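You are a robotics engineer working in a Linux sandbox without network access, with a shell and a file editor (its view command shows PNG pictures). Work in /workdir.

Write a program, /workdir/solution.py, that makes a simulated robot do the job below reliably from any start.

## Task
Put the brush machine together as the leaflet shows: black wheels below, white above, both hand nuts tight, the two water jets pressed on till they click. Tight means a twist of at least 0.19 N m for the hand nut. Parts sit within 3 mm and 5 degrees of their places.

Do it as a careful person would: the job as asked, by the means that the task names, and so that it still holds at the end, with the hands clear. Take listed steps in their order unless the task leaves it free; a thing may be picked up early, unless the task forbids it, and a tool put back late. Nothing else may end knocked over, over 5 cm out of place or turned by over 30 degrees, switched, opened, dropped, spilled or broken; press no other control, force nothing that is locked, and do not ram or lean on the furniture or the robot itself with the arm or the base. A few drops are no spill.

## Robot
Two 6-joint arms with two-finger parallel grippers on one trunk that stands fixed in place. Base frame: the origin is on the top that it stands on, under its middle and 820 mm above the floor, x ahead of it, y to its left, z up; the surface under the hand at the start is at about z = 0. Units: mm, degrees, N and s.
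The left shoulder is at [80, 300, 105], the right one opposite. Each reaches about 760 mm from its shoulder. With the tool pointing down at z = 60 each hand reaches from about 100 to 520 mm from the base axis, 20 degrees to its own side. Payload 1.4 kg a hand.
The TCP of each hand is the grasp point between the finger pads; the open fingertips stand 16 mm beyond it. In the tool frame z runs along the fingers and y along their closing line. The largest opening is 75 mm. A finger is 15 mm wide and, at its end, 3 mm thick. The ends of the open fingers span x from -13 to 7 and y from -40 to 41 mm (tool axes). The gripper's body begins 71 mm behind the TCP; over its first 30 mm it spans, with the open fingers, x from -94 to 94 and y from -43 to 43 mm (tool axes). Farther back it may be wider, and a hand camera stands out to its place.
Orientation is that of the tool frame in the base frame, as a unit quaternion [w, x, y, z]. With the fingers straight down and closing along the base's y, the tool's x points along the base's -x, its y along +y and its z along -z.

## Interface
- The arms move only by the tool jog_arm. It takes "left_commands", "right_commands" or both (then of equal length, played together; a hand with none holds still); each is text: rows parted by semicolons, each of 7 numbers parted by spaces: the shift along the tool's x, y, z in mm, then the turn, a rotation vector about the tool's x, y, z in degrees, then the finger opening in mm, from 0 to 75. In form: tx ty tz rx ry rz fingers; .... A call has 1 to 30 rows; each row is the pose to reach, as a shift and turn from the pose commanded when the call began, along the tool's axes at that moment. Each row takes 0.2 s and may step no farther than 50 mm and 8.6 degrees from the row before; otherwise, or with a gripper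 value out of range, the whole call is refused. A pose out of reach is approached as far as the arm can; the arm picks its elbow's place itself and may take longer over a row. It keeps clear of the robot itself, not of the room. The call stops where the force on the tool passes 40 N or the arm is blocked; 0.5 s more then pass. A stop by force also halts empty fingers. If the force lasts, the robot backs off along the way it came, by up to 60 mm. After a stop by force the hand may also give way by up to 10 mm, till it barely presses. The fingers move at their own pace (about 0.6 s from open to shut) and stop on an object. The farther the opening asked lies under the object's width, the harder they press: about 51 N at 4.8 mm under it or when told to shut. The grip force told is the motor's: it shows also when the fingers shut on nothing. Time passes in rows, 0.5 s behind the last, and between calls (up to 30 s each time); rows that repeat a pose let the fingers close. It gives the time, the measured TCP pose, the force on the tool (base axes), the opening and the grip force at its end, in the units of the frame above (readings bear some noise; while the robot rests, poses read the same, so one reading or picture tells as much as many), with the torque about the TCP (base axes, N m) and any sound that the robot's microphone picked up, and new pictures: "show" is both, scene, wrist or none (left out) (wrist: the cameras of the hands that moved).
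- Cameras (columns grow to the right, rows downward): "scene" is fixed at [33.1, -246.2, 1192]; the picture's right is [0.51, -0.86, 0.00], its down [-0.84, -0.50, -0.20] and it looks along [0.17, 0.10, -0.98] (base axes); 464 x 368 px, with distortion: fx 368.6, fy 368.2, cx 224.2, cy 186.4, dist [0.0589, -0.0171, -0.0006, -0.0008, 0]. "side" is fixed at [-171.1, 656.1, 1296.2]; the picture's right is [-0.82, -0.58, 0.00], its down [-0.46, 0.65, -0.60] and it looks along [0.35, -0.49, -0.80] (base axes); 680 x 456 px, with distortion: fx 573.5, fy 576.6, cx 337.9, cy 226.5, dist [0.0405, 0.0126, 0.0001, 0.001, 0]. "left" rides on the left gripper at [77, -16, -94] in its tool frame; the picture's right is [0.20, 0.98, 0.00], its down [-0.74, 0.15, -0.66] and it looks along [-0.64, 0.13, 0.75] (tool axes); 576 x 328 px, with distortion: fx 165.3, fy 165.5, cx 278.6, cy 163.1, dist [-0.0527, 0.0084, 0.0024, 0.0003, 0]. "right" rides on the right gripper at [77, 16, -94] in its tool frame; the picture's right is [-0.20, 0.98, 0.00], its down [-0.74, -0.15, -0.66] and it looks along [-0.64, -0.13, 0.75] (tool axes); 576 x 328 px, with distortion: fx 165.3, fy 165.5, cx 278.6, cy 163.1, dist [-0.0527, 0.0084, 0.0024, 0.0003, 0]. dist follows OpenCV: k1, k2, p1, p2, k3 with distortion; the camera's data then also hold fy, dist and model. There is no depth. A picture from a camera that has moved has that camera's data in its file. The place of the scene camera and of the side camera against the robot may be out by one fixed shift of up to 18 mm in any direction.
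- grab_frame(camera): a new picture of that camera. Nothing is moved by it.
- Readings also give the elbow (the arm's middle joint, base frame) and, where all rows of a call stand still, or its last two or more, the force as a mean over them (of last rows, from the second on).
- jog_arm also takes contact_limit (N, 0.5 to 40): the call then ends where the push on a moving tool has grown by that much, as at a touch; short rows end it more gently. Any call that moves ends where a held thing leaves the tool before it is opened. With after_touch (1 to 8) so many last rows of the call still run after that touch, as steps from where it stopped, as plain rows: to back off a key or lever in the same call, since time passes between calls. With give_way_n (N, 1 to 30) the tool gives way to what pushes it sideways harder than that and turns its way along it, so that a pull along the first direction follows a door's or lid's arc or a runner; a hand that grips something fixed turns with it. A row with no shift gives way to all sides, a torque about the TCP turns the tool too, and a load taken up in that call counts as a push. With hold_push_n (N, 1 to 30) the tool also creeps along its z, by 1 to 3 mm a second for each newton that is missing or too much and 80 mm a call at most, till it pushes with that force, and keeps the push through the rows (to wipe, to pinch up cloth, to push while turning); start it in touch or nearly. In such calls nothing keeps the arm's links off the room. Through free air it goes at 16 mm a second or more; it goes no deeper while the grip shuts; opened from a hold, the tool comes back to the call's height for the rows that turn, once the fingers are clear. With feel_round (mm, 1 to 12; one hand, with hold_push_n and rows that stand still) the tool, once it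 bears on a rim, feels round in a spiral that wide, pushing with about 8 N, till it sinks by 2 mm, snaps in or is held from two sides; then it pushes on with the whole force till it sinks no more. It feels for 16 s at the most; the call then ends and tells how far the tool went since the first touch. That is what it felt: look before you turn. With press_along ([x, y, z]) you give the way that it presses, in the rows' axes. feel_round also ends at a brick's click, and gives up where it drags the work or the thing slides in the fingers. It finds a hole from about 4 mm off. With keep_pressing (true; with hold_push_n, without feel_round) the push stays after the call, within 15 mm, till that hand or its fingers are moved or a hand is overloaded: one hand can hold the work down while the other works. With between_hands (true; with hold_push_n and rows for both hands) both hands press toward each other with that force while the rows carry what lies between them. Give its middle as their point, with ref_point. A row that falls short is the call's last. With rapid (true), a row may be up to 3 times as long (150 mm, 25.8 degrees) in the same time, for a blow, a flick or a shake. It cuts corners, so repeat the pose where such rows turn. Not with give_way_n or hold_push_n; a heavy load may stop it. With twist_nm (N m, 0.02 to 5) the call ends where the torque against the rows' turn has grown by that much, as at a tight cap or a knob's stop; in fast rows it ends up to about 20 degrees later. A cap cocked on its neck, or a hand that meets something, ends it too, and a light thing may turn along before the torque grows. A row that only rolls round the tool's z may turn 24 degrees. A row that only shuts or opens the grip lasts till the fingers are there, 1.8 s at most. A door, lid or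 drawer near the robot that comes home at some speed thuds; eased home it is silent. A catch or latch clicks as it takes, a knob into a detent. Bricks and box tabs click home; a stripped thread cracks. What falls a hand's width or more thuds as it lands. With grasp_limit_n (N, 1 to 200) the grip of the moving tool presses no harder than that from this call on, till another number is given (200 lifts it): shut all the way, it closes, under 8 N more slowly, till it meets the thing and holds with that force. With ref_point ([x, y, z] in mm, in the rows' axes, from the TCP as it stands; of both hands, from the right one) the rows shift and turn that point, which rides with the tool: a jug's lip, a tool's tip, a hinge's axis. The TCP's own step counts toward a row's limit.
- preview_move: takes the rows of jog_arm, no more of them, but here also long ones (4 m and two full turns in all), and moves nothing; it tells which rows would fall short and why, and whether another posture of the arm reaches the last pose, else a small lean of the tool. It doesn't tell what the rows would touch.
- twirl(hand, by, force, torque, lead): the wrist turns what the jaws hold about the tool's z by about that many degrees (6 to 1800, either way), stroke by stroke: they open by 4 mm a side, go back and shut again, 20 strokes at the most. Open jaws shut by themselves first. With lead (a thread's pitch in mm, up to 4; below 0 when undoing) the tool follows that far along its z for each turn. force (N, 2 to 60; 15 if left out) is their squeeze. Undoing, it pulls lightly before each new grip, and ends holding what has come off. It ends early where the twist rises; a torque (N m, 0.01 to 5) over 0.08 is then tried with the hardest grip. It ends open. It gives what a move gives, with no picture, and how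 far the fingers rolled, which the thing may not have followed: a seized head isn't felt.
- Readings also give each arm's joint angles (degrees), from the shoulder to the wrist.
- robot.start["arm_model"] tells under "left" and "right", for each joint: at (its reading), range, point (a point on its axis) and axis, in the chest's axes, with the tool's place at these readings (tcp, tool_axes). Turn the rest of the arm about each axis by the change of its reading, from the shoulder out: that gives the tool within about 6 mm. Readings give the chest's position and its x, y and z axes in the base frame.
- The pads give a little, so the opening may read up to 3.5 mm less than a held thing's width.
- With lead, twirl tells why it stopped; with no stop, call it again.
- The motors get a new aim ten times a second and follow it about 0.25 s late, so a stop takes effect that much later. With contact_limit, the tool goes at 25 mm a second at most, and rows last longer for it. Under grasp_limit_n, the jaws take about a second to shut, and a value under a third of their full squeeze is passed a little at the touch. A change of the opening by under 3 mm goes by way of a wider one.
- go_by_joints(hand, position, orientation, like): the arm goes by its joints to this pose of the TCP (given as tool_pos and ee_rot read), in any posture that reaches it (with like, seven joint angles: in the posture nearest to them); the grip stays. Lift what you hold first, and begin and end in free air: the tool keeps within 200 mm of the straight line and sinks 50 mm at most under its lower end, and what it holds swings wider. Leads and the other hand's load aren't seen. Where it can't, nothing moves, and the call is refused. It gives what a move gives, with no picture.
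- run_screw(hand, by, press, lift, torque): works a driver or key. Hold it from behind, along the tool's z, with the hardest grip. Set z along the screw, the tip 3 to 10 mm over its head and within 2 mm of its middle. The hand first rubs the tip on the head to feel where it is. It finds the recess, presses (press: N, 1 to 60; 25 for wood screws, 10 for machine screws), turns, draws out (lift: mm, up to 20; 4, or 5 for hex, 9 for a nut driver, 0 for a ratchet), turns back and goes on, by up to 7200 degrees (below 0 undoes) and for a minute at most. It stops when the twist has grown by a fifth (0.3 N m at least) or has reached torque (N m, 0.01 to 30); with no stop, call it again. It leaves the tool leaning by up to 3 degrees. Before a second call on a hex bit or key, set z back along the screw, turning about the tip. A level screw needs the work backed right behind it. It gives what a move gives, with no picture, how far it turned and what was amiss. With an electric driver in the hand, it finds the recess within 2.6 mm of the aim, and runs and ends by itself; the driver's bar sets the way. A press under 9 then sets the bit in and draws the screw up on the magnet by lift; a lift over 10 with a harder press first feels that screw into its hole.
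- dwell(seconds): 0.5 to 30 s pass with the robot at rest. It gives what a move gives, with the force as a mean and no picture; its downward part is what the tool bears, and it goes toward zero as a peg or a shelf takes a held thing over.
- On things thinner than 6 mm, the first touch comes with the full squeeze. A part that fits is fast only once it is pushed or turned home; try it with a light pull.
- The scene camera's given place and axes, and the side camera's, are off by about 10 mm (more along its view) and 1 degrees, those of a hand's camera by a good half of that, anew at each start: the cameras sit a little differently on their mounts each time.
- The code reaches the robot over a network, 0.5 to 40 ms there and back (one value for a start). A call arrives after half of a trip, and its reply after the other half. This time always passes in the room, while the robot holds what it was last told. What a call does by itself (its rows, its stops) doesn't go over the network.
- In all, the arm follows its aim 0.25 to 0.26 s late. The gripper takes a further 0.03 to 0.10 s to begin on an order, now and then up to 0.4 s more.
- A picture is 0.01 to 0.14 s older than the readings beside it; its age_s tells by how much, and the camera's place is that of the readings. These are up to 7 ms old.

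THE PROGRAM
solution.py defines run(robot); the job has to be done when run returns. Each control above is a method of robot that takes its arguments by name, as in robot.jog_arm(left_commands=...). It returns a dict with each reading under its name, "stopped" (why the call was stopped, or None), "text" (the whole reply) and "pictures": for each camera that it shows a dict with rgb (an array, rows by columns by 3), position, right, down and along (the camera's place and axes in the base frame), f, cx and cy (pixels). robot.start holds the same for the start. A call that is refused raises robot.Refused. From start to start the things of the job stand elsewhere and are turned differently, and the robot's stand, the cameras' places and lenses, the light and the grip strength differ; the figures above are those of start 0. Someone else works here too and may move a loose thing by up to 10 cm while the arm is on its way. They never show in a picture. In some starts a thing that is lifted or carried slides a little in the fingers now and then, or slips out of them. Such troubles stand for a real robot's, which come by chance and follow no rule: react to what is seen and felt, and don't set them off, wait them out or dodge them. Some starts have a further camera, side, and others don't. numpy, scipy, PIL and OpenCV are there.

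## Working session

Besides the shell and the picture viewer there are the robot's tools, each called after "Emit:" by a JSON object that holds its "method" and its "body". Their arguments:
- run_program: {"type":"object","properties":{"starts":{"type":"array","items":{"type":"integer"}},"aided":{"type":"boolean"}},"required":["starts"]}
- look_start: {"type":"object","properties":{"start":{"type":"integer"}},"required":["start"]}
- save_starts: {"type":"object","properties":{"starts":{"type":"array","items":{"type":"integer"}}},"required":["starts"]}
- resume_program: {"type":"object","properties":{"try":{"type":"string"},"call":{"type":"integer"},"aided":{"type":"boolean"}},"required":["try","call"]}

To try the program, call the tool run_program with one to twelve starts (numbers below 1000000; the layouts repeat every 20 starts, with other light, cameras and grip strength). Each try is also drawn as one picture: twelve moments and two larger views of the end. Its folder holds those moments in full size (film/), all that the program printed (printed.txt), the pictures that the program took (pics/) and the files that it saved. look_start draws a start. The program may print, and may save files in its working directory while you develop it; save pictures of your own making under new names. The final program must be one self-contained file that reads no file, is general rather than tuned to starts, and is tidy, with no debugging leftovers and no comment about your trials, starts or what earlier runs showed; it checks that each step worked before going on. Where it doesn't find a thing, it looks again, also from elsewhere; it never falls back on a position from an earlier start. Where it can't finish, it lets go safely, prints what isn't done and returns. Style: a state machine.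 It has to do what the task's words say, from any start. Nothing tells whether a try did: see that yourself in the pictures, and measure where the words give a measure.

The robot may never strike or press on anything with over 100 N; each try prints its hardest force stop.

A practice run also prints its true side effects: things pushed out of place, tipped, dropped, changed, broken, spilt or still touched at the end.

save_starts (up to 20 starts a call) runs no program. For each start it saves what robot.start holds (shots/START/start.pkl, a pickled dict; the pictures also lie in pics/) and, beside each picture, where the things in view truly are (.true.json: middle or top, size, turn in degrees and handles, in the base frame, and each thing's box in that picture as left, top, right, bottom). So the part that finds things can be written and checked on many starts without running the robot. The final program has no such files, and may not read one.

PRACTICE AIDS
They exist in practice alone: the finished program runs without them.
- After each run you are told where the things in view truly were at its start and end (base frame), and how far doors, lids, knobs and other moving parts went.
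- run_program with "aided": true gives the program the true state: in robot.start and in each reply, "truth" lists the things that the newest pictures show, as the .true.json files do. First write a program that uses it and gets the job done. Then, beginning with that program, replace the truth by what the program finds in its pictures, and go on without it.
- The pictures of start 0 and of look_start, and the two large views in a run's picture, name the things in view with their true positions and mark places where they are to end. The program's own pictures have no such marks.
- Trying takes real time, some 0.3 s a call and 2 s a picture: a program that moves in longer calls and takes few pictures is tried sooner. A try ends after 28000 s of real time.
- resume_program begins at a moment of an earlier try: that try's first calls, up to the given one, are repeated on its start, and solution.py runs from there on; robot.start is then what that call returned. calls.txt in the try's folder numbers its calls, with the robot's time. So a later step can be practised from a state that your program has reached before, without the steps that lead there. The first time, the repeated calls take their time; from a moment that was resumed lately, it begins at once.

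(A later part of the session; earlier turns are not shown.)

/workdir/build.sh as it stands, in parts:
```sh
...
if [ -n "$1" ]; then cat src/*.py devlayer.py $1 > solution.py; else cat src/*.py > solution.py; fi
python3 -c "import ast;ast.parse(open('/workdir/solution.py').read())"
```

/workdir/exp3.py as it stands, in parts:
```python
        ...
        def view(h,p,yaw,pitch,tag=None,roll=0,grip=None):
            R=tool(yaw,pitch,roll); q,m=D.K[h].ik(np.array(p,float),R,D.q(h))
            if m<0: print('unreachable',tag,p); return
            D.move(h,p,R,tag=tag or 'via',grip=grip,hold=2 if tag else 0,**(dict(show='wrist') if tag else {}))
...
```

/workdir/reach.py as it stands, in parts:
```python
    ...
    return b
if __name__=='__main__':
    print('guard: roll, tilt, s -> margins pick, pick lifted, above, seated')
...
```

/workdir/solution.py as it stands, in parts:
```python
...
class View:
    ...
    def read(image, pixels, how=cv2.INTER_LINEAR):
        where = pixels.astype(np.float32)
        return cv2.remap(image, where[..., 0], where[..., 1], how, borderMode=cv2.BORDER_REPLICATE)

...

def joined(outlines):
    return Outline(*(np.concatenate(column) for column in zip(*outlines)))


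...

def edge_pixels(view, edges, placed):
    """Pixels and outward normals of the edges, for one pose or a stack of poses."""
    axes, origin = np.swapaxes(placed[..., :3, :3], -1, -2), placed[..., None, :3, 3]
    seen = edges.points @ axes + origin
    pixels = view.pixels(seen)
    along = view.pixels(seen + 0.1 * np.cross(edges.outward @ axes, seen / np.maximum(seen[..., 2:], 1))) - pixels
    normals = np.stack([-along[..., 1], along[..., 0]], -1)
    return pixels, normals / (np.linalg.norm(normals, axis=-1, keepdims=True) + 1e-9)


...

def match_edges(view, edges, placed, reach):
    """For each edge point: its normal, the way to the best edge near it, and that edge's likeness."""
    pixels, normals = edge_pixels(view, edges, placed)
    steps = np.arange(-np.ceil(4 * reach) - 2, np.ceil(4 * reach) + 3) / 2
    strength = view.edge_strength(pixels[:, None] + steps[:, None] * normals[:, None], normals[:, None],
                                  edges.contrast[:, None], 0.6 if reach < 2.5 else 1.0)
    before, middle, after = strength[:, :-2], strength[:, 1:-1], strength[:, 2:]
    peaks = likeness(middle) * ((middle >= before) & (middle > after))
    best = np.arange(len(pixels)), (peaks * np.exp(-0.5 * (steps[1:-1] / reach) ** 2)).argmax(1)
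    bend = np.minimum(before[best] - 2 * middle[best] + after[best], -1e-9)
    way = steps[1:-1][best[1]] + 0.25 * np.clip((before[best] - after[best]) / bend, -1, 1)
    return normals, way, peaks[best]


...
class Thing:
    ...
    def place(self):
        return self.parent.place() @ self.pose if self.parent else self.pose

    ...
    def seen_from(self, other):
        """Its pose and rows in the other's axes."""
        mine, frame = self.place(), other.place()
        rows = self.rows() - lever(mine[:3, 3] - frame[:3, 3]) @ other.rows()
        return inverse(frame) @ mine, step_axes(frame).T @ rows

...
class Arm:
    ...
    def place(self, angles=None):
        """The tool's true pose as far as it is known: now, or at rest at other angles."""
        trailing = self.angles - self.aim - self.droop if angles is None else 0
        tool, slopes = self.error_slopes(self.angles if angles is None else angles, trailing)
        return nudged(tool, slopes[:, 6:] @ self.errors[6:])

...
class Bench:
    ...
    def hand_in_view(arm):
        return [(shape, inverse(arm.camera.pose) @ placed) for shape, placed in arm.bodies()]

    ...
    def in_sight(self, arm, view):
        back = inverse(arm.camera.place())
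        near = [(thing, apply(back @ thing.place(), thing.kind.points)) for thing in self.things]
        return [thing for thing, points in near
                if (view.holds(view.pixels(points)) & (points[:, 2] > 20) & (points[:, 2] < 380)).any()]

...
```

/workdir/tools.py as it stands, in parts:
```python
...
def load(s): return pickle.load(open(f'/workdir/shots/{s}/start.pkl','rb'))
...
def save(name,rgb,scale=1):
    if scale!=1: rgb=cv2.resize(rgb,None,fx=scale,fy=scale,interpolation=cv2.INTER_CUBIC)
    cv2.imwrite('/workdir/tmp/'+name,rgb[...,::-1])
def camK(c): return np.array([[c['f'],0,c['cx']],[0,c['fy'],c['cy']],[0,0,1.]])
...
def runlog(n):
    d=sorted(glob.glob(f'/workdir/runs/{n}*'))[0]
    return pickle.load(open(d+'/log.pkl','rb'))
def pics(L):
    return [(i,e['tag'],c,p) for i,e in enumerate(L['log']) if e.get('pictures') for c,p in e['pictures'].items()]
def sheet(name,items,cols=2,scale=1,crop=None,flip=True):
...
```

Emit:
{"method": "run_program", "body": {"starts": [1,4,14], "aided": true}}

```text
start 1: the program ran to its end; ended at 308 s after 125 calls; force stops 0; side effects: sb sole is still touched; picture: runs/006_start1/film.png
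truly, at the start (base frame, mm): brush machine base middle [354.0, -166.0, 113.0], turned -90.0 degrees; splash pan middle [470.0, 346.0, 21.0], turned -87.0 degrees; sole brush middle [424.0, -361.0, 30.0], turned -90.0 degrees; splash guard middle [519.0, -466.0, 70.0], turned -90.0 degrees; black brush wheel middle [353.0, 405.0, 29.0], turned -87.0 degrees; spacer ring middle [270.0, 400.0, 19.0], turned -87.0 degrees; white brush wheel middle [429.0, -449.0, 29.0], turned -90.0 degrees; clamp disc middle [331.0, -376.0, 17.0], turned -90.0 degrees; black brush wheel middle [360.0, 285.0, 29.0], turned -87.0 degrees; spacer ring middle [273.0, 330.0, 19.0], turned -87.0 degrees; white brush wheel middle [429.0, -554.0, 29.0], turned -90.0 degrees; clamp disc middle [331.0, -456.0, 17.0], turned -90.0 degrees; hand nut middle [267.0, -476.0, 23.0], turned -90.0 degrees; water jet middle [277.0, 265.0, 27.0], turned -87.0 degrees; hand nut middle [267.0, -556.0, 23.0], turned -90.0 degrees; water jet middle [280.0, 210.0, 27.0], turned -87.0 degrees
truly, at the end (base frame, mm): brush machine base middle [355.0, -166.0, 113.0], turned -90.0 degrees; splash pan middle [356.0, -165.0, 91.0], turned 90.0 degrees; sole brush middle [356.0, -165.0, 103.0], turned -90.0 degrees; splash guard middle [519.0, -466.0, 70.0], turned -90.0 degrees; black brush wheel middle [353.0, 405.0, 29.0], turned -87.0 degrees; spacer ring middle [270.0, 400.0, 19.0], turned -87.0 degrees; white brush wheel middle [429.0, -449.0, 29.0], turned -90.0 degrees; clamp disc middle [331.0, -376.0, 17.0], turned -90.0 degrees; black brush wheel middle [360.0, 285.0, 29.0], turned -87.0 degrees; spacer ring middle [273.0, 330.0, 19.0], turned -87.0 degrees; white brush wheel middle [429.0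, -554.0, 29.0], turned -90.0 degrees; clamp disc middle [331.0, -456.0, 17.0], turned -90.0 degrees; hand nut middle [267.0, -476.0, 23.0], turned -90.0 degrees; water jet middle [277.0, 265.0, 27.0], turned -87.0 degrees; hand nut middle [267.0, -556.0, 23.0], turned -90.0 degrees; water jet middle [280.0, 210.0, 27.0], turned -87.0 degrees
:0.79 cladis:0.65 splgua:0.98 splpan:0.80 | solbru[7.9 7.5 0.1] y0.6 macbas[ 6.7  7.  -0.4] y0.5
100 232   settle [ 0.8 -0.3  1.1  0.  -0.2 -0.2] droop [0.09, 0.02, 0.14, 0.11, 0.09, 0.06]
101 233   fingers 0 F[-0.1  0.   0.7] w42.8
102 233    !! None {'taken': ''}
102 233   look r macbas:0.55 solbru:0.83 whiwhe:0.85 whiwhe:0.78 cladis:0.78 splgua:1.00 splpan:0.80 | solbru[8.3 8.3 0.1] y0.4 macbas[ 6.7  7.  -0.4] y0.5
103 235 > mount right sole brush
108 256   settle [ 2.6  1.1  6.2  0.6 -1.1  0.1] droop [0.04, -2.62, -1.79, 1.09, -0.34, -0.09]
109 256    !! None {'taken': ''}
109 256   look r macbas:0.75 solbru:0.23 whiwhe:0.80 whiwhe:0.87 cladis:0.83 splgua:0.99 splpan:0.77 | solbru[ 8.6  7.3 21.4] y0.7 t1.3/0 macbas[ 6.6  7.  -0.4] y0.5
112 267   settle [ 3.6  0.6  5.6  0.4 -1.3 -0.1] droop [-0.0, -3.84, -3.06, 0.05, -0.12, -0.21]
113 267    !! None {'taken': ''}
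113 267   look r macbas:0.73 solbru:0.24 whiwhe:0.79 whiwhe:0.87 cladis:0.90 splgua:0.99 splpan:0.74 | solbru[ 9.1  7.2 21. ] y0.5 t1.4/0 macbas[ 6.7  7.  -0.4] y0.5
116 279   settle [ 3.7  1.5  3.7  0.3 -1.3 -0. ] droop [0.07, -4.51, -3.59, -1.67, 0.44, -0.25]
117 279    !! None {'taken': ''}
117 279   look r macbas:0.73 solbru:0.28 whiwhe:0.78 whiwhe:0.85 cladis:0.88 splgua:1.00 splpan:0.75 | solbru[ 9.3  7.4 20.2] y0.6 t1.5/0 macbas[ 6.6  7.  -0.4] y0.5
120 290   settle [ 3.7  0.9  3.2  0.4 -0.9 -0.1] droop [0.08, -4.9, -4.4, -3.19, 1.18, -0.31]
121 290    !! None {'taken': ''}
121 290   look r macbas:0.68 solbru:0.25 whiwhe:0.81 whiwhe:0.88 cladis:0.85 splgua:0.91 splpan:0.72 | solbru[ 9.4  7.4 19.8] y0.6 t1.2/0 macbas[ 6.6  7.  -0.4] y0.5
122 292   lower h2.0 short 15.6 off [ 2.6  0.6 17.6  0.7 -1.8 -0. ] F[-2.5  0.5 35.8] w36.7
123 298   stir h9.6 short 9.7 off [ 4.6  1.9 19.3  0.6 -1.8  0. ] F[-6.9 -2.2 22.7] w36.7
124 303   stir h11.3 short 7.6 off [ 4.5  1.7 19.   0.5 -1.6  0.1] F[-5.3 -4.3 23.2] w36.7
125 308   stir h11.0 short 7.5 off [ 4.3  1.1 18.5  0.6 -1.6 -0. ] F[-5.5 -2.2 23.7] w36.7
125 308 Traceback (most recent call last):
  File "solution.py", line 1368, in run
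    try: dev_run(REC)
         ~~~~~~~^^^^^
  File "solution.py", line 1384, in dev_run
    j.pick(j.right,part,g); j.mount(j.right,step)
                            ~~~~~~~^^^^^^^^^^^^^^
  File "solution.py", line 1348, in g
    r=f(s,*a,**k)
  File "solution.py", line 1311, in mount
    raise Trouble(f"the {step.kind.name} does not go on")
<run_path>.Trouble: the sole brush does not go on

125 308 cpu 18.388045015

start 4: the program ran to its end; ended at 106 s after 58 calls; force stops 0; side effects: none; picture: runs/006_start4/film.png
truly, at the start (base frame, mm): brush machine base middle [354.0, -166.0, 113.0], turned -90.0 degrees; splash pan middle [443.0, 335.0, 21.0], turned -90.0 degrees; sole brush middle [424.0, -361.0, 30.0], turned -90.0 degrees; splash guard middle [519.0, -466.0, 70.0], turned -90.0 degrees; black brush wheel middle [331.0, 401.0, 29.0], turned -90.0 degrees; spacer ring middle [247.0, 401.0, 19.0], turned -90.0 degrees; white brush wheel middle [429.0, -449.0, 29.0], turned -90.0 degrees; clamp disc middle [331.0, -376.0, 17.0], turned -90.0 degrees; black brush wheel middle [330.0, 281.0, 29.0], turned -90.0 degrees; spacer ring middle [246.0, 331.0, 19.0], turned -90.0 degrees; white brush wheel middle [429.0, -554.0, 29.0], turned -90.0 degrees; clamp disc middle [331.0, -456.0, 17.0], turned -90.0 degrees; hand nut middle [267.0, -476.0, 23.0], turned -90.0 degrees; water jet middle [245.0, 266.0, 27.0], turned -90.0 degrees; hand nut middle [267.0, -556.0, 23.0], turned -90.0 degrees; water jet middle [245.0, 211.0, 27.0], turned -90.0 degrees
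truly, at the end (base frame, mm): brush machine base middle [354.0, -166.0, 113.0], turned -90.0 degrees; splash pan middle [440.0, 305.0, 21.0], turned -90.0 degrees; sole brush middle [424.0, -361.0, 30.0], turned -90.0 degrees; splash guard middle [519.0, -466.0, 70.0], turned -90.0 degrees; black brush wheel middle [331.0, 401.0, 29.0], turned -90.0 degrees; spacer ring middle [247.0, 401.0, 19.0], turned -90.0 degrees; white brush wheel middle [429.0, -449.0, 29.0], turned -90.0 degrees; clamp disc middle [331.0, -376.0, 17.0], turned -90.0 degrees; black brush wheel middle [330.0, 281.0, 29.0], turned -90.0 degrees; spacer ring middle [246.0, 331.0, 19.0], turned -90.0 degrees; white brush wheel middle [429.0, -554.0, 29.0], turned -90.0 degrees; clamp disc middle [331.0, -456.0, 17.0], turned -90.0 degrees; hand nut middle [267.0, -476.0, 23.0], turned -90.0 degrees; water jet middle [245.0, 266.0, 27.0], turned -90.0 degrees; hand nut middle [267.0, -556.0, 23.0], turned -90.0 degrees; water jet middle [245.0, 211.0, 27.0], turned -90.0 degrees
-0.5] y-0.8
48 81   find splash pan -
48 81   find water jet -
48 81   find water jet -
48 81   find black wheel -
48 81   find black wheel -
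48 81   find spacer ring -
48 81   find spacer ring -
48 81   look r macbas:0.98 solbru:0.90 whiwhe:0.87 whiwhe:0.87 cladis:0.98 cladis:0.47 hannut:0.90 hannut:1.00 splgua:0.98 | macbas[-1.2 -6.1 -0.5] y-0.8
51 89    !! None {'taken': ''}
51 89   look l macbas:0.81 | macbas[-1.4 -6.2 -0.5] y-0.8
51 89   find splash pan [442.5 350.6  12. ] [-0.5 15.6 -0.5] y-0.9
51 89   find water jet [246.1 265.9  12. ] [ 1.1 -0.1  0. ]
51 89   find water jet [245.2 211.2  12. ] [0.2 0.2 0. ]
51 89   find black wheel [330.7 279.2  12. ] [ 0.7 -1.8 -0.1]
51 89   find black wheel [332.6 398.4  12. ] [ 1.6 -2.6 -0.1]
51 89   find spacer ring [247.7 330.5  12. ] [ 1.7 -0.5  0. ]
51 89   find spacer ring [248.8 399.9  12. ] [ 1.8 -1.1  0. ]
51 89   look l macbas:0.83 splpan:0.76 watjet:0.95 watjet:0.92 blawhe:0.98 blawhe:0.96 sparin:0.85 sparin:0.85 | macbas[-1.6 -6.5 -0.4] y-0.7
53 94    !! None {'taken': ''}
53 94   look l splpan:0.71 blawhe:0.96 blawhe:0.92 | 
53 94   look l macbas:1.00 splpan:0.72 blawhe:0.96 blawhe:0.92 | macbas[-1.4 -6.6 -0.4] y-0.8
54 97 missing []
54 97 macbas [-1.4 -6.6 -0.4] y-0.8
54 97 solbru [-4.5 -7.7  0.2] y-0.6
54 97 whiwhe [-7.1 -7.7 -0. ]
54 97 whiwhe [-5.6 -7.9 -0.1]
54 97 cladis [-5.5 -6.6 -0.6]
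54 97 cladis [206.  113.1  -0.5]
54 97 hannut [-5.6 -6.  -0. ] y-0.6
54 97 hannut [-6.6 -5.7 -0. ] y-0.7
54 97 splgua [-5.4 -9.  -0.6] y-0.9
54 97 splpan [ 0.6 18.3 -0.5] y-1.0
54 97 watjet [ 0.6 -0.5 -0. ]
54 97 watjet [-0.2 -0.5  0. ]
54 97 blawhe [ 0.4 -1.8 -0.1]
54 97 blawhe [ 1.6 -1.5 -0. ]
54 97 sparin [ 1.2 -0.1 -0. ]
54 97 sparin [1.3 0.2 0. ]
55 98 > pick left splash pan 
57 106   settle [ 0.1  0.6  1.8  0.1 -0.2  0.2] droop [-0.01, 0.02, 0.14, 0.02, 0.06, 0.05]
58 106    !! None {'taken': ''}
58 106   look l splpan:0.55 blawhe:0.57 blawhe:0.74 | splpan[ 1.  46.7 -0.6] y-1.5
58 106 Traceback (most recent call last):
  File "solution.py", line 1368, in run
    try: dev_run(REC)
         ~~~~~~~^^^^^
  File "solution.py", line 1382, in dev_run
    j.pick(j.left,part,j.grasp_for(j.left,part)); j.set_down(j.left); j.park(j.left)
    ~~~~~~^^^^^^^^^^^^^^^^^^^^^^^^^^^^^^^^^^^^^^
  File "solution.py", line 1348, in g
    r=f(s,*a,**k)
  File "solution.py", line 1201, in pick
    raise Trouble(f"the {kind.name} is not where it was")
<run_path>.Trouble: the splash pan is not where it was

58 106 cpu 13.35642511

start 14: the program ran to its end; ended at 119 s after 64 calls; force stops 0; side effects: sb pan is still touched; picture: runs/006_start14/film.png
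truly, at the start (base frame, mm): brush machine base middle [354.0, -166.0, 113.0], turned -90.0 degrees; splash pan middle [440.0, 339.0, 21.0], turned -82.0 degrees; sole brush middle [424.0, -361.0, 30.0], turned -90.0 degrees; splash guard middle [519.0, -466.0, 70.0], turned -90.0 degrees; black brush wheel middle [319.0, 387.0, 29.0], turned -82.0 degrees; spacer ring middle [236.0, 375.0, 19.0], turned -82.0 degrees; white brush wheel middle [429.0, -449.0, 29.0], turned -90.0 degrees; clamp disc middle [331.0, -376.0, 17.0], turned -90.0 degrees; black brush wheel middle [336.0, 269.0, 29.0], turned -82.0 degrees; spacer ring middle [246.0, 306.0, 19.0], turned -82.0 degrees; white brush wheel middle [429.0, -554.0, 29.0], turned -90.0 degrees; clamp disc middle [331.0, -456.0, 17.0], turned -90.0 degrees; hand nut middle [267.0, -476.0, 23.0], turned -90.0 degrees; water jet middle [255.0, 242.0, 27.0], turned -82.0 degrees; hand nut middle [267.0, -556.0, 23.0], turned -90.0 degrees; water jet middle [263.0, 187.0, 27.0], turned -82.0 degrees
truly, at the end (base frame, mm): brush machine base middle [354.0, -166.0, 113.0], turned -90.0 degrees; splash pan middle [429.0, 338.0, 31.0], turned -82.0 degrees; sole brush middle [424.0, -361.0, 30.0], turned -90.0 degrees; splash guard middle [519.0, -466.0, 70.0], turned -90.0 degrees; black brush wheel middle [319.0, 387.0, 29.0], turned -82.0 degrees; spacer ring middle [236.0, 375.0, 19.0], turned -82.0 degrees; white brush wheel middle [429.0, -449.0, 29.0], turned -90.0 degrees; clamp disc middle [331.0, -376.0, 17.0], turned -90.0 degrees; black brush wheel middle [336.0, 269.0, 29.0], turned -82.0 degrees; spacer ring middle [246.0, 306.0, 19.0], turned -82.0 degrees; white brush wheel middle [429.0,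 -554.0, 29.0], turned -90.0 degrees; clamp disc middle [331.0, -456.0, 17.0], turned -90.0 degrees; hand nut middle [267.0, -476.0, 23.0], turned -90.0 degrees; water jet middle [255.0, 242.0, 27.0], turned -82.0 degrees; hand nut middle [267.0, -556.0, 23.0], turned -90.0 degrees; water jet middle [263.0, 187.0, 27.0], turned -82.0 degrees
sh pan [443.3 336.6  12. ] [ 3.3 -2.4 -0.5] y-0.1
51 88   find water jet [259.8 240.7  12. ] [ 4.8 -1.3  0. ]
51 88   find water jet [267.1 186.1  12. ] [ 4.1 -0.9  0. ]
51 88   find black wheel [340.9 266.7  12. ] [ 4.9 -2.3 -0.1]
51 88   find black wheel [324.8 384.9  12. ] [ 5.8 -2.1 -0.1]
51 88   find spacer ring [251.1 305.   12. ] [ 5.1 -1.   0. ]
51 88   find spacer ring [241.7 373.7  12. ] [ 5.7 -1.3  0. ]
51 88   look l macbas:0.93 splpan:0.75 watjet:0.95 watjet:0.86 blawhe:0.99 blawhe:0.95 sparin:0.85 sparin:0.82 | macbas[ 2.2 -6.9 -0.4] y-0.8
53 93    !! None {'taken': ''}
53 93   look l macbas:1.00 splpan:0.85 blawhe:0.98 blawhe:0.89 | macbas[ 2.2 -6.9 -0.4] y-0.8
53 93   look l macbas:1.00 splpan:0.85 blawhe:0.98 blawhe:0.89 | macbas[ 2.2 -7.  -0.4] y-0.8
54 96 missing []
54 96 macbas [ 2.2 -7.  -0.4] y-0.8
54 96 solbru [-0.9 -8.   0.2] y-0.6
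54 96 whiwhe [-2.9 -8.4 -0. ]
54 96 whiwhe [-1.7 -8.5 -0.1]
54 96 cladis [-1.1 -7.4 -0.7]
54 96 cladis [-1.9 -7.2 -0.6]
54 96 hannut [-2.  -6.7  0. ] y-0.3
54 96 hannut [-2.9 -6.7 -0. ] y-0.4
54 96 splgua [-1.5 -9.2 -0.6] y-0.8
54 96 splpan [ 5.2 -2.6 -0.5] y-0.5
54 96 watjet [ 4.2 -1.4 -0. ]
54 96 watjet [ 3.5 -1.3 -0. ]
54 96 blawhe [ 4.7 -1.8 -0.1]
54 96 blawhe [ 5.9 -0.4 -0.1]
54 96 sparin [ 4.6 -0.4 -0. ]
54 96 sparin [5.  0.4 0. ]
55 98 > pick left splash pan 
57 105   settle [ 0.9  0.3  2.   0.  -0.2 -0.1] droop [-0.01, 0.07, 0.05, 0.05, -0.02, -0.05]
58 105    !! None {'taken': ''}
58 105   look l splpan:0.82 blawhe:0.78 blawhe:0.82 | splpan[ 5.  -2.2 -0.6] y-0.0
61 116   settle [ 2.2 -0.4  2.2 -0.1 -0.4 -0.1] droop [0.03, -0.34, -0.37, 0.06, 0.01, -0.04]
62 118   fingers 0 F[2.1 0.1 2.8] w50.3
63 118    !! None {'taken': ''}
63 118   look l splpan:0.81 blawhe:0.55 blawhe:0.58 | splpan[ 4.4 -2.6 -0.3] y0.4
64 119 > set_down left
64 119 Traceback (most recent call last):
  File "solution.py", line 1368, in run
    try: dev_run(REC)
         ~~~~~~~^^^^^
  File "solution.py", line 1382, in dev_run
    j.pick(j.left,part,j.grasp_for(j.left,part)); j.set_down(j.left); j.park(j.left)
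                                                  ~~~~~~~~~~^^^^^^^^
  File "solution.py", line 1348, in g
    r=f(s,*a,**k)
  File "solution.py", line 1240, in set_down
    placed = self.turn_for(arm, spot, 40)
  File "solution.py", line 1226, in turn_for
    raise Trouble(f"the {arm.side} arm cannot put the {part.kind.name} there")
<run_path>.Trouble: the left arm cannot put the splash pan there

64 119 cpu 13.446307875
```

View /workdir/runs/006_start1/film.png

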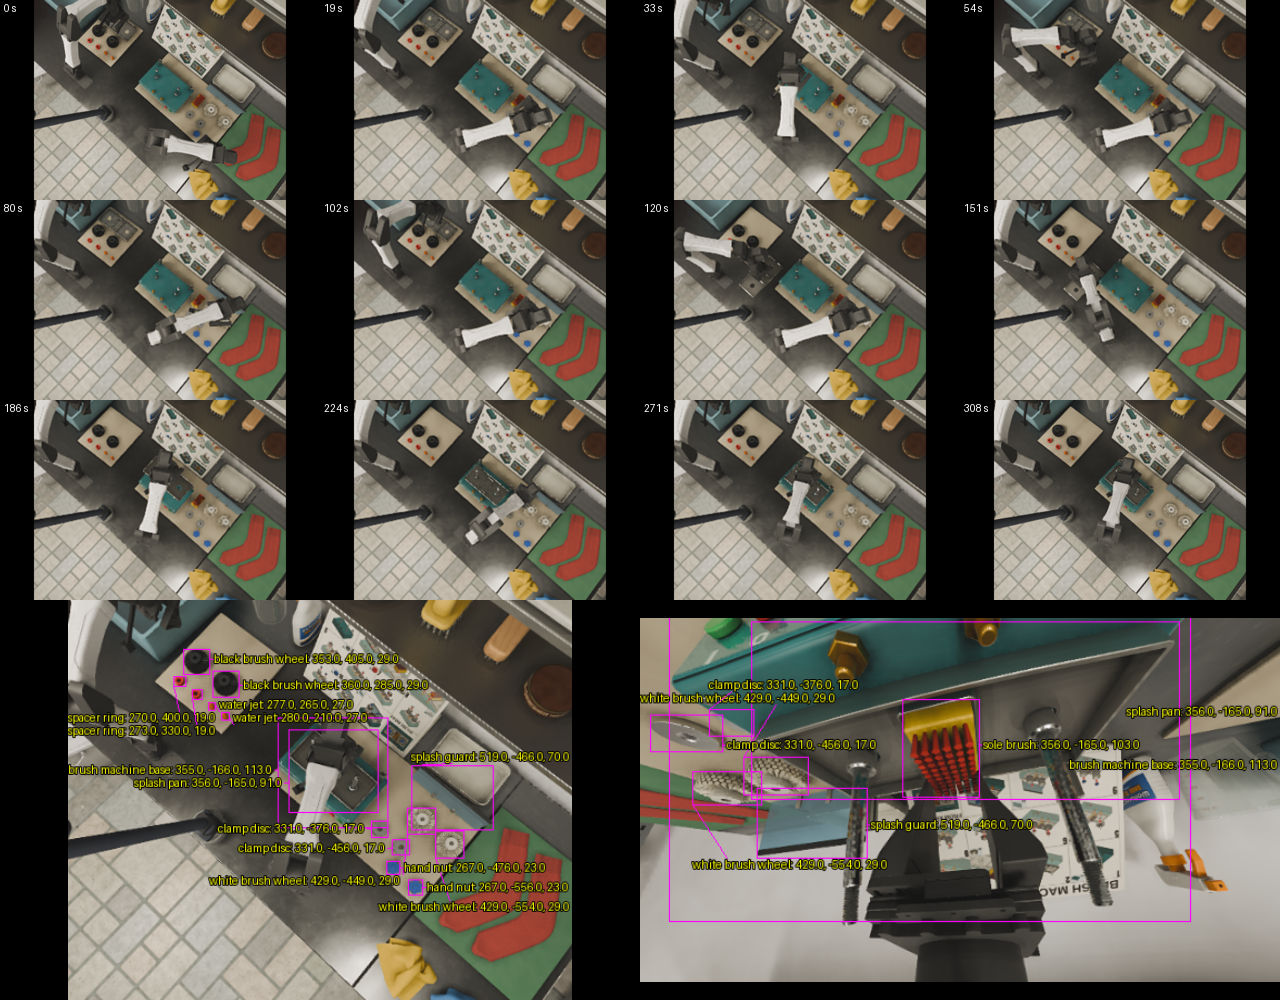

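```bash
cd /workdir; sed -n '/missing/,$p' runs/006_start1/printed.txt | grep -v taken | cut -c1-220 | head -80
```

```text
53 97 missing ['clamp disc']
53 97 macbas [ 6.4  6.4 -0.4] y0.6
53 97 solbru [8.3 7.1 0.1] y0.5
53 97 whiwhe [ 9.8  7.  -0.1]
53 97 whiwhe [ 9.   6.8 -0.1]
53 97 cladis [ 7.8  8.8 -0.5]
53 97 hannut [ 9.8  5.1 -0. ] y1.5
53 97 hannut [10.5  5.4 -0. ] y0.2
53 97 splgua [ 9.4  8.3 -0.5] y0.3
53 97 splpan [-3.  11.7 -0.5] y0.8
53 97 watjet [-1.1  8.9 -0. ]
53 97 watjet [-0.5  8.9 -0. ]
53 97 blawhe [-1.2  9.7 -0.1]
53 97 blawhe [-2.3 10.2  0. ]
53 97 sparin [-3.3  9.7  0. ]
53 97 sparin [-1.5  9.2  0. ]
54 99 > pick left splash pan 
56 106   settle [ 0.3  0.3  3.   0.  -0.2 -0. ] droop [-0.01, 0.02, 0.02, 0.34, -0.0, -0.02]
57 106   look l splpan:0.90 blawhe:0.53 | splpan[-3.3 12.1 -0.4] y1.0
58 110   settle [ 0.2  0.   1.2 -0.1 -0.3 -0.1] droop [-0.05, -0.09, 0.09, 0.25, -0.09, -0.06]
59 112   fingers 0 F[-0.5  0.3  0.8] w49.9
60 112   look l splpan:0.83 blawhe:0.59 blawhe:0.54 | splpan[-3.6 11.9 -0.2] y1.3
61 113 > set_down left
65 129   settle [ 0.3  0.5 -1.   0.5  0.1  0.1] droop [-0.05, 0.59, 0.61, 0.83, 0.59, -0.03]
67 131   fingers 67 F[-0.6 -0.6  1.8] w67.2
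69 139 > pick right splash pan 
72 154   settle [-0.6 -0.4  0.8 -0.  -0.2 -0.1] droop [0.04, 0.02, 0.21, 0.0, 0.08, 0.05]
73 154   look r macbas:0.81 splpan:0.82 watjet:0.90 watjet:0.87 | splpan[ 1.9  4.  -0.6] y0.7 macbas[ 6.5  6.8 -0.4] y0.6
76 166   settle [-0.   1.8  2.7  0.6 -0.1 -0. ] droop [0.05, -0.82, -0.05, -0.01, 0.06, 0.07]
77 168   fingers 0 F[-1.5 -2.4  1.6] w50.0
78 168   look r macbas:0.99 splpan:0.82 watjet:0.80 watjet:0.86 | splpan[ 0.7  2.  -1.1] y0.7 macbas[ 6.8  6.9 -0.4] y0.5
79 169 > mount right splash pan
84 189   settle [-0.3 -0.8 -0.8 -0.1  0.2  0.1] droop [0.02, 0.64, 0.63, 1.06, -0.33, -0.08]
85 189   look r macbas:0.90 solbru:0.83 whiwhe:0.86 whiwhe:0.78 cladis:0.84 splpan:0.79 | splpan[5.3 7.6 0.4] y0.6 t0.6/1 macbas[ 6.8  6.8 -0.4] y0.5
86 193   settle [-0.6  0.3  0.3  0.1 -0.  -0.1] droop [0.05, 0.6, 0.63, 1.09, -0.32, 0.01]
87 193   look r macbas:0.91 solbru:0.83 whiwhe:0.83 whiwhe:0.84 cladis:0.88 splpan:0.81 | splpan[ 5.5  7.  -0.5] y0.5 t0.2/1 macbas[ 6.8  6.9 -0.4] y0.5
88 195   lower h122.0 short -1.0 off [  0.3   0.8 121.   -0.1   0.2  -0.1] F[3.5 4.4 1.4] w49.9
89 201   lower h-1.0 short 1.1 off [-1.9  0.3  0.1  0.   0.3 -0.1] F[1.2 1.9 4. ] w49.9
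90 202   fingers 67 F[1.2 1.  2.4] w66.7
92 204 > pick right sole brush 
96 220   settle [ 0.9 -0.6  1.4 -0.3 -0.2 -0.3] droop [0.09, 0.15, 0.26, 0.25, -0.11, 0.01]
97 220   look r macbas:0.88 solbru:0.87 whiwhe:0.79 whiwhe:0.79 cladis:0.65 splgua:0.98 splpan:0.80 | solbru[7.9 7.5 0.1] y0.6 macbas[ 6.7  7.  -0.4] y0.5
100 232   settle [ 0.8 -0.3  1.1  0.  -0.2 -0.2] droop [0.09, 0.02, 0.14, 0.11, 0.09, 0.06]
101 233   fingers 0 F[-0.1  0.   0.7] w42.8
102 233   look r macbas:0.55 solbru:0.83 whiwhe:0.85 whiwhe:0.78 cladis:0.78 splgua:1.00 splpan:0.80 | solbru[8.3 8.3 0.1] y0.4 macbas[ 6.7  7.  -0.4] y0.5
103 235 > mount right sole brush
108 256   settle [ 2.6  1.1  6.2  0.6 -1.1  0.1] droop [0.04, -2.62, -1.79, 1.09, -0.34, -0.09]
109 256   look r macbas:0.75 solbru:0.23 whiwhe:0.80 whiwhe:0.87 cladis:0.83 splgua:0.99 splpan:0.77 | solbru[ 8.6  7.3 21.4] y0.7 t1.3/0 macbas[ 6.6  7.  -0.4] y0.5
112 267   settle [ 3.6  0.6  5.6  0.4 -1.3 -0.1] droop [-0.0, -3.84, -3.06, 0.05, -0.12, -0.21]
113 267   look r macbas:0.73 solbru:0.24 whiwhe:0.79 whiwhe:0.87 cladis:0.90 splgua:0.99 splpan:0.74 | solbru[ 9.1  7.2 21. ] y0.5 t1.4/0 macbas[ 6.7  7.  -0.4] y0.5
116 279   settle [ 3.7  1.5  3.7  0.3 -1.3 -0. ] droop [0.07, -4.51, -3.59, -1.67, 0.44, -0.25]
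117 279   look r macbas:0.73 solbru:0.28 whiwhe:0.78 whiwhe:0.85 cladis:0.88 splgua:1.00 splpan:0.75 | solbru[ 9.3  7.4 20.2] y0.6 t1.5/0 macbas[ 6.6  7.  -0.4] y0.5
120 290   settle [ 3.7  0.9  3.2  0.4 -0.9 -0.1] droop [0.08, -4.9, -4.4, -3.19, 1.18, -0.31]
121 290   look r macbas:0.68 solbru:0.25 whiwhe:0.81 whiwhe:0.88 cladis:0.85 splgua:0.91 splpan:0.72 | solbru[ 9.4  7.4 19.8] y0.6 t1.2/0 macbas[ 6.6  7.  -0.4] y0.5
122 292   lower h2.0 short 15.6 off [ 2.6  0.6 17.6  0.7 -1.8 -0. ] F[-2.5  0.5 35.8] w36.7
123 298   stir h9.6 short 9.7 off [ 4.6  1.9 19.3  0.6 -1.8  0. ] F[-6.9 -2.2 22.7] w36.7
124 303   stir h11.3 short 7.6 off [ 4.5  1.7 19.   0.5 -1.6  0.1] F[-5.3 -4.3 23.2] w36.7
125 308   stir h11.0 short 7.5 off [ 4.3  1.1 18.5  0.6 -1.6 -0. ] F[-5.5 -2.2 23.7] w36.7
125 308 Traceback (most recent call last):
  File "solution.py", line 1368, in run
    try: dev_run(REC)
         ~~~~~~~^^^^^
  File "solution.py", line 1384, in dev_run
    j.pick(j.right,part,g); j.mount(j.right,step)
                            ~~~~~~~^^^^^^^^^^^^^^
  File "solution.py", line 1348, in g
    r=f(s,*a,**k)
  File "solution.py", line 1311, in mount
    raise Trouble(f"the {step.kind.name} does not go on")
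<run_path>.Trouble: the sole brush does not go on

125 308 cpu 18.388045015
```

```bash
cd /workdir && ls -la --time-style=full-iso runs/006_start1 runs/006_start4 runs/006_start14| cut -c30-; ls -la --time-style=full-iso runs/006_start1/pics | awk '{print $7,$9}' | sed -n '4,200p' | grep png | tr '\n' ' ' | cut -c1-1500; head -5 runs/006_start1/calls.txt | cut -c1-300
```

```text
 4096 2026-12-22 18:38:35.399939801 +0000 .
 4096 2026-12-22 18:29:46.475962397 +0000 ..
 2434 1970-01-01 00:00:00.000000000 +0000 calls.txt
 4096 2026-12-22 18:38:35.379939802 +0000 film
48342 1970-01-01 00:00:00.000000000 +0000 film.png
73826 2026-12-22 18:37:48.459941806 +0000 log.pkl
 4096 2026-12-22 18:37:05.040272704 +0000 pics
 9281 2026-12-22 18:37:48.459941806 +0000 printed.txt
68384 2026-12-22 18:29:46.482365873 +0000 solution.py



4096 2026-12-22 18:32:57.691954228 +0000 .
4096 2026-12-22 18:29:46.475962397 +0000 ..
1218 1970-01-01 00:00:00.000000000 +0000 calls.txt
4096 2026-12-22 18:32:57.675954229 +0000 film
1300 1970-01-01 00:00:00.000000000 +0000 film.png
6173 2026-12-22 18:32:32.171955318 +0000 log.pkl
4096 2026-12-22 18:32:29.832374426 +0000 pics
5839 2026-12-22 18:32:32.171955318 +0000 printed.txt
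8384 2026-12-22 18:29:44.934598998 +0000 solution.py



4096 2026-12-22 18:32:20.631955811 +0000 .
4096 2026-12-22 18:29:46.475962397 +0000 ..
1101 1970-01-01 00:00:00.000000000 +0000 calls.txt
4096 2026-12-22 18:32:20.599955813 +0000 film
9506 1970-01-01 00:00:00.000000000 +0000 film.png
2107 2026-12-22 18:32:10.447956246 +0000 log.pkl
4096 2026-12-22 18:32:10.246123954 +0000 pics
5364 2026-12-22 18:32:10.447956246 +0000 printed.txt
8384 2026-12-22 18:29:46.023434974 +0000 solution.py
00:00:00.000000000 000_left.png 00:00:00.000000000 000_right.png 00:00:00.000000000 000_scene.png 00:00:00.000000000 000_side.png 00:00:00.000000000 007_right.png 00:00:00.000000000 009_right.png 00:00:00.000000000 011_right.png 00:00:00.000000000 013_right.png 00:00:00.000000000 022_left.png 00:00:00.000000000 024_left.png 00:00:00.000000000 026_left.png 00:00:00.000000000 029_left.png 00:00:00.000000000 031_scene.png 00:00:00.000000000 034_right.png 00:00:00.000000000 036_right.png 00:00:00.000000000 039_right.png 00:00:00.000000000 042_right.png 00:00:00.000000000 046_left.png 00:00:00.000000000 048_left.png 00:00:00.000000000 052_right.png 00:00:00.000000000 055_right.png 00:00:00.000000000 058_right.png 00:00:00.000000000 062_left.png 00:00:00.000000000 065_left.png 00:00:00.000000000 071_left.png 00:00:00.000000000 075_left.png 00:00:00.000000000 092_right.png 00:00:00.000000000 098_right.png 00:00:00.000000000 107_right.png 00:00:00.000000000 109_right.png 00:00:00.000000000 121_right.png 00:00:00.000000000 127_right.png 00:00:00.000000000 136_right.png 00:00:00.000000000 140_right.png 00:00:00.000000000 145_right.png 00:00:00.000000000 150_right.png 
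1 1.0 s jog_arm
2 3.3 s jog_arm
3 4.0 s go_by_joints
4 6.2 s jog_arm
5 7.1 s jog_arm
```

```bash
cd /workdir && cat > replay.py <<'EOF'
"""replay(run, upto=None, src=None): re-run a try's program on its logged replies. Gives the namespace and the looks."""
import sys, pickle, glob, os, io, contextlib, numpy as np, cv2
from tools import sheet, save
class Done(BaseException): pass
class Replay:
    class Refused(Exception): pass
    def __init__(s,L,upto): s.start=L['start']; s.L=L['log']; s.n=0; s.upto=upto or len(s.L)
    def __getattr__(s,name):
        def call(**kw):
            if s.n>=min(s.upto,len(s.L)): raise Done
            nm,k,e=s.L[s.n]; s.n+=1
            if nm!=name: print('DIVERGED at',s.n,nm,name,file=sys.stderr); raise Done
            if 'refused' in e: raise s.Refused(e['refused'])
            e=dict(e)
            if e.get('pictures'): e['pictures']={c:{**p,'rgb':cv2.imdecode(np.frombuffer(p['rgb'],np.uint8),1)} for c,p in e['pictures'].items()}
            return e
        return call
def folder(run): return sorted(glob.glob(f'/workdir/runs/{run}'))[0]
def log(run): return pickle.load(open(folder(run)+'/log.pkl','rb'))
def replay(run,upto=None,src=None,quiet=True,patch=None):
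    path=src or folder(run)+'/solution.py'; G={}
    exec(compile(open(path).read(),path,'exec'),G)
    R=Replay(log(run),upto); looks={}; G['looks']=looks
    old=G['Bench'].look
    def look(b,arm,*a,**k):
        r=old(b,arm,*a,**k); view=r[0]
        looks[R.n]=dict(view=view,names=[t.kind.name for t in b.in_sight(arm,view)],pairs=[(t.kind.shape,t.seen_from(arm.camera)[0]) for t in b.in_sight(arm,view)],hand=b.hand_in_view(arm),camera=arm.camera.place(),tool=arm.place())
        return r
    G['Bench'].look=look
    init=G['Job'].__init__
    def ini(j,*a): G['J']=j; init(j,*a)
    G['Job'].__init__=ini
    if patch: patch(G)
    G['Rec'].dump=lambda s:None
    cwd=os.getcwd(); os.chdir('/workdir/tmp')
    try:
        with contextlib.redirect_stdout(io.StringIO() if quiet else sys.stdout): G['run'](R)
    except Done: pass
    os.chdir(cwd)
    return G
def overlay(G,view,pairs,scene=(),scale=2,crop=None,gamma=.7,marks=True):
    im=(255*(view.rgb/255)**gamma).astype(np.uint8); im=cv2.resize(im,None,fx=scale,fy=scale,interpolation=cv2.INTER_CUBIC)
    for e,(s,T) in zip(G['outlines'](view,pairs,scene),pairs) if marks else ():
        if not len(e.points): continue
        px=G['edge_pixels'](view,e,T)[0]; nr,way,m=G['match_edges'](view,e,T,1)
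        for p,w,mm in zip(px,way,m):
            cv2.circle(im,tuple(np.round(((p+.5)*scale-.5)*4).astype(int)),4,(0,255,0) if abs(w)<1.2 and mm>.25 else (255,0,255),-1,cv2.LINE_AA,2)
    if crop: im=im[int(crop[1]*scale):int(crop[3]*scale),int(crop[0]*scale):int(crop[2]*scale)]
    return im
def show(G,ns,name='v.png',cols=2,**k):
    sheet(name,[(n,overlay(G,G['looks'][n]['view'],G['looks'][n]['pairs'],G['looks'][n]['hand'],**k)) for n in ns],cols)
def raw(run,ns,name='v.png',cols=2,scale=2,crop=None,gamma=.7):
    L=log(run)['log']; it=[]
    for n in ns:
        p=list(L[n-1][2]['pictures'].values())[0]; im=cv2.imdecode(np.frombuffer(p['rgb'],np.uint8),1)
        it.append((n,(255*(im/255)**gamma).astype(np.uint8)))
    sheet(name,it,cols,scale,crop)
if __name__=='__main__':
    ns=[int(x) for x in sys.argv[2].split(',')]; opt=eval('dict(%s)'%(sys.argv[3] if len(sys.argv)>3 else ''))
    if opt.pop('raw',0): raw(sys.argv[1],ns,**opt)
    else: show(replay(sys.argv[1],max(ns)+1),ns,**opt)
EOF
time python3 replay.py 006_start1 97,102,109,121 "scale=2.5,crop=(170,60,430,300)"
```

```text
real	0m20.186s
user	0m26.382s
sys	0m0.653s
```

View /workdir/tmp/v.png

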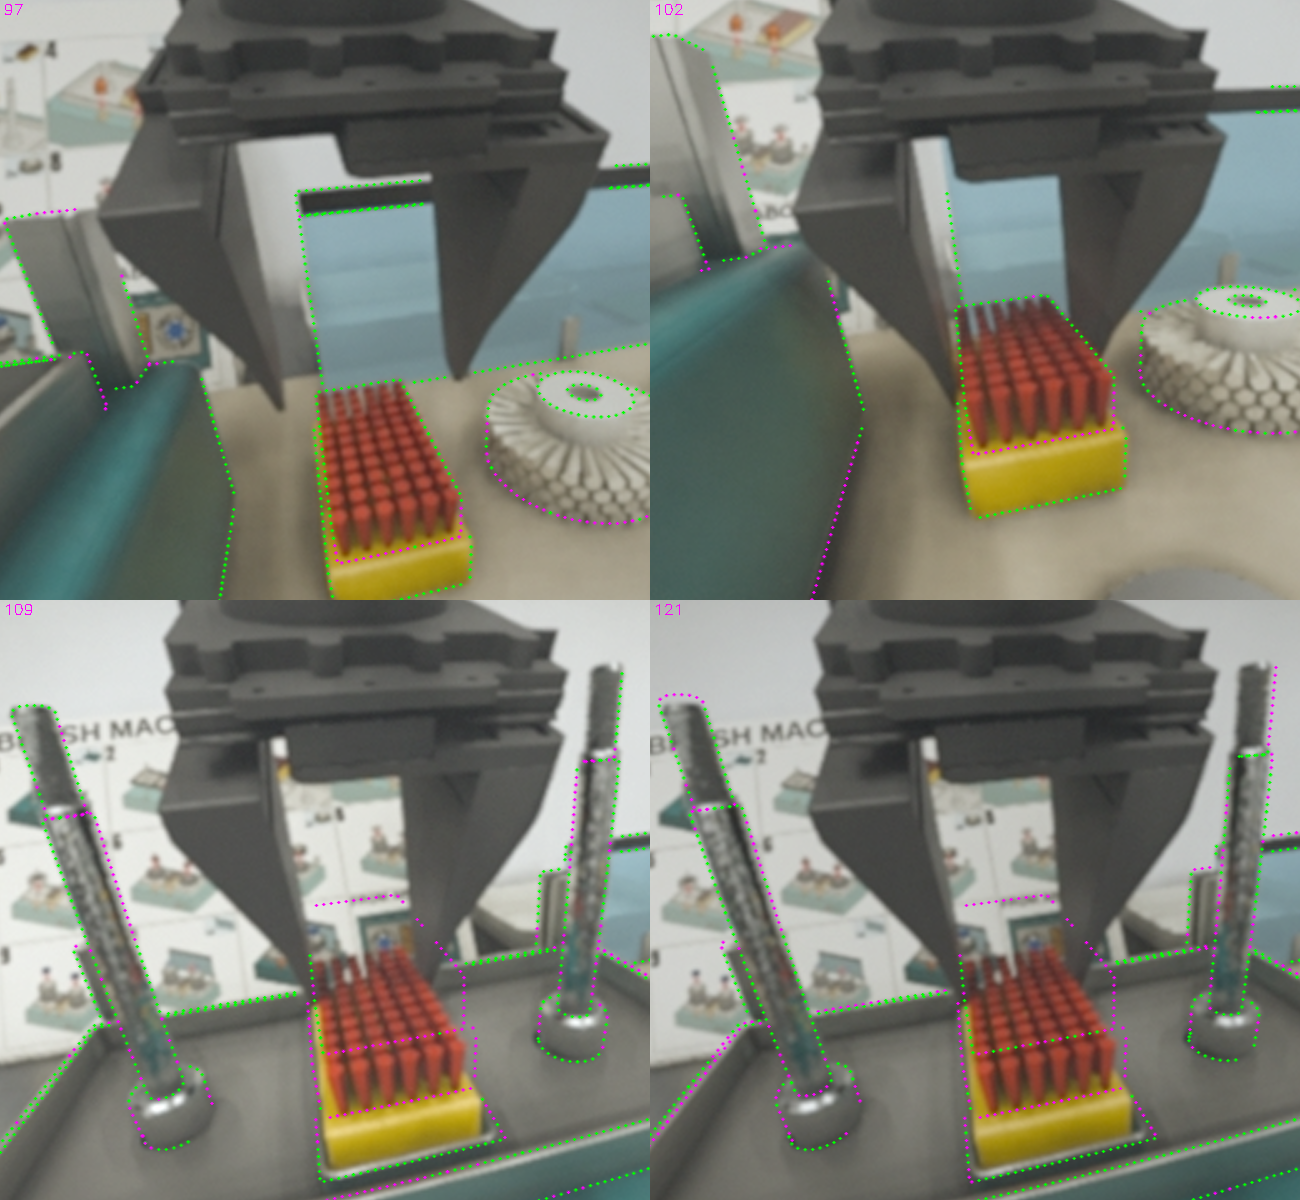

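```bash
cd /workdir && cat > calls.py <<'EOF'
import sys,numpy as np
from replay import log
np.set_printoptions(precision=1,suppress=True,linewidth=200)
L=log(sys.argv[1])['log']; a,b=int(sys.argv[2]),int(sys.argv[3]); h=sys.argv[4] if len(sys.argv)>4 else 'right'
for n in range(a,min(b,len(L))+1):
    nm,k,e=L[n-1]
    rows=len(k.get(h+'_commands','').split(';'))
    o={x:v for x,v in k.items() if 'commands' not in x}
    print(n,nm,rows,o if nm!='go_by_joints' else '',*( [e['clock'],np.array(e[h+'_tool_pos']),'F',np.array(e[h+'_ft_force']),'T',e[h+'_wrist_torque'],'w',e[h+'_grip_width'],e[h+'_finger_force'],e['stopped']] if h+'_tool_pos' in e else []),*[ (t['name'][:8],t['centre'],t['yaw'],t['tilt']) for t in e.get('truth') or [] if len(sys.argv)>5 and sys.argv[5] in t['name']])
EOF
python3 calls.py 006_start1 100 109 right sole
```

```text
100 jog_arm 16 {} 231.6 [ 424.5 -361.6   36.4] F [-0.7 -0.1 -0.5] T [0.0, 0.0, -0.02] w 60.0 0.2 None ('sole bru', [424.0, -361.0, 30.0], -90.0, 0)
101 jog_arm 2 {} 233.2 [ 424.5 -361.7   36.5] F [-0.1  0.   0.7] T [-0.03, -0.05, -0.03] w 42.8 60.2 None ('sole bru', [424.0, -362.0, 30.0], -90.0, 0)
102 grab_frame 1 {'camera': 'right'} ('sole bru', [424.0, -362.0, 30.0], -90.0, 0)
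103 jog_arm 4 {} 234.7 [ 423.5 -361.4   61.4] F [-0.6 -0.7 -3.6] T [-0.03, -0.06, -0.01] w 42.8 59.8 None ('sole bru', [423.0, -362.0, 54.0], -90.0, 1)
104 jog_arm 30 {} 241.6 [ 368.5 -184.9  282.6] F [4.2 1.8 4.9] T [-0.02, 0.1, 0.05] w 36.7 60.5 None ('sole bru', [367.0, -178.0, 254.0], -89.0, 14)
105 jog_arm 13 {} 244.7 [ 357.5 -170.5  144.1] F [4.6 1.5 2.2] T [-0.13, 0.07, 0.02] w 36.7 60.0 None ('sole bru', [353.0, -166.0, 114.0], -90.0, 7)
106 jog_arm 16 {} 248.4 [ 358.4 -171.4  137.7] F [ 0.  -0.3  6.1] T [-0.05, 0.31, 0.01] w 36.7 59.8 None ('sole bru', [354.0, -165.0, 108.0], -90.0, 7)
107 jog_arm 16 {} 252.2 [ 359.5 -171.4  135.8] F [-4.1 -1.1  7.9] T [0.06, 0.1, 0.0] w 36.7 59.7 None ('sole bru', [355.0, -165.0, 106.0], -90.0, 5)
108 jog_arm 16 {} 255.9 [ 361.6 -170.6  132. ] F [-3.7 -2.3 11.6] T [0.17, 0.0, 0.0] w 36.7 60.1 None ('sole bru', [356.0, -165.0, 103.0], -90.0, 0)
109 grab_frame 1 {'camera': 'right'} ('sole bru', [356.0, -165.0, 103.0], -90.0, 0)
```

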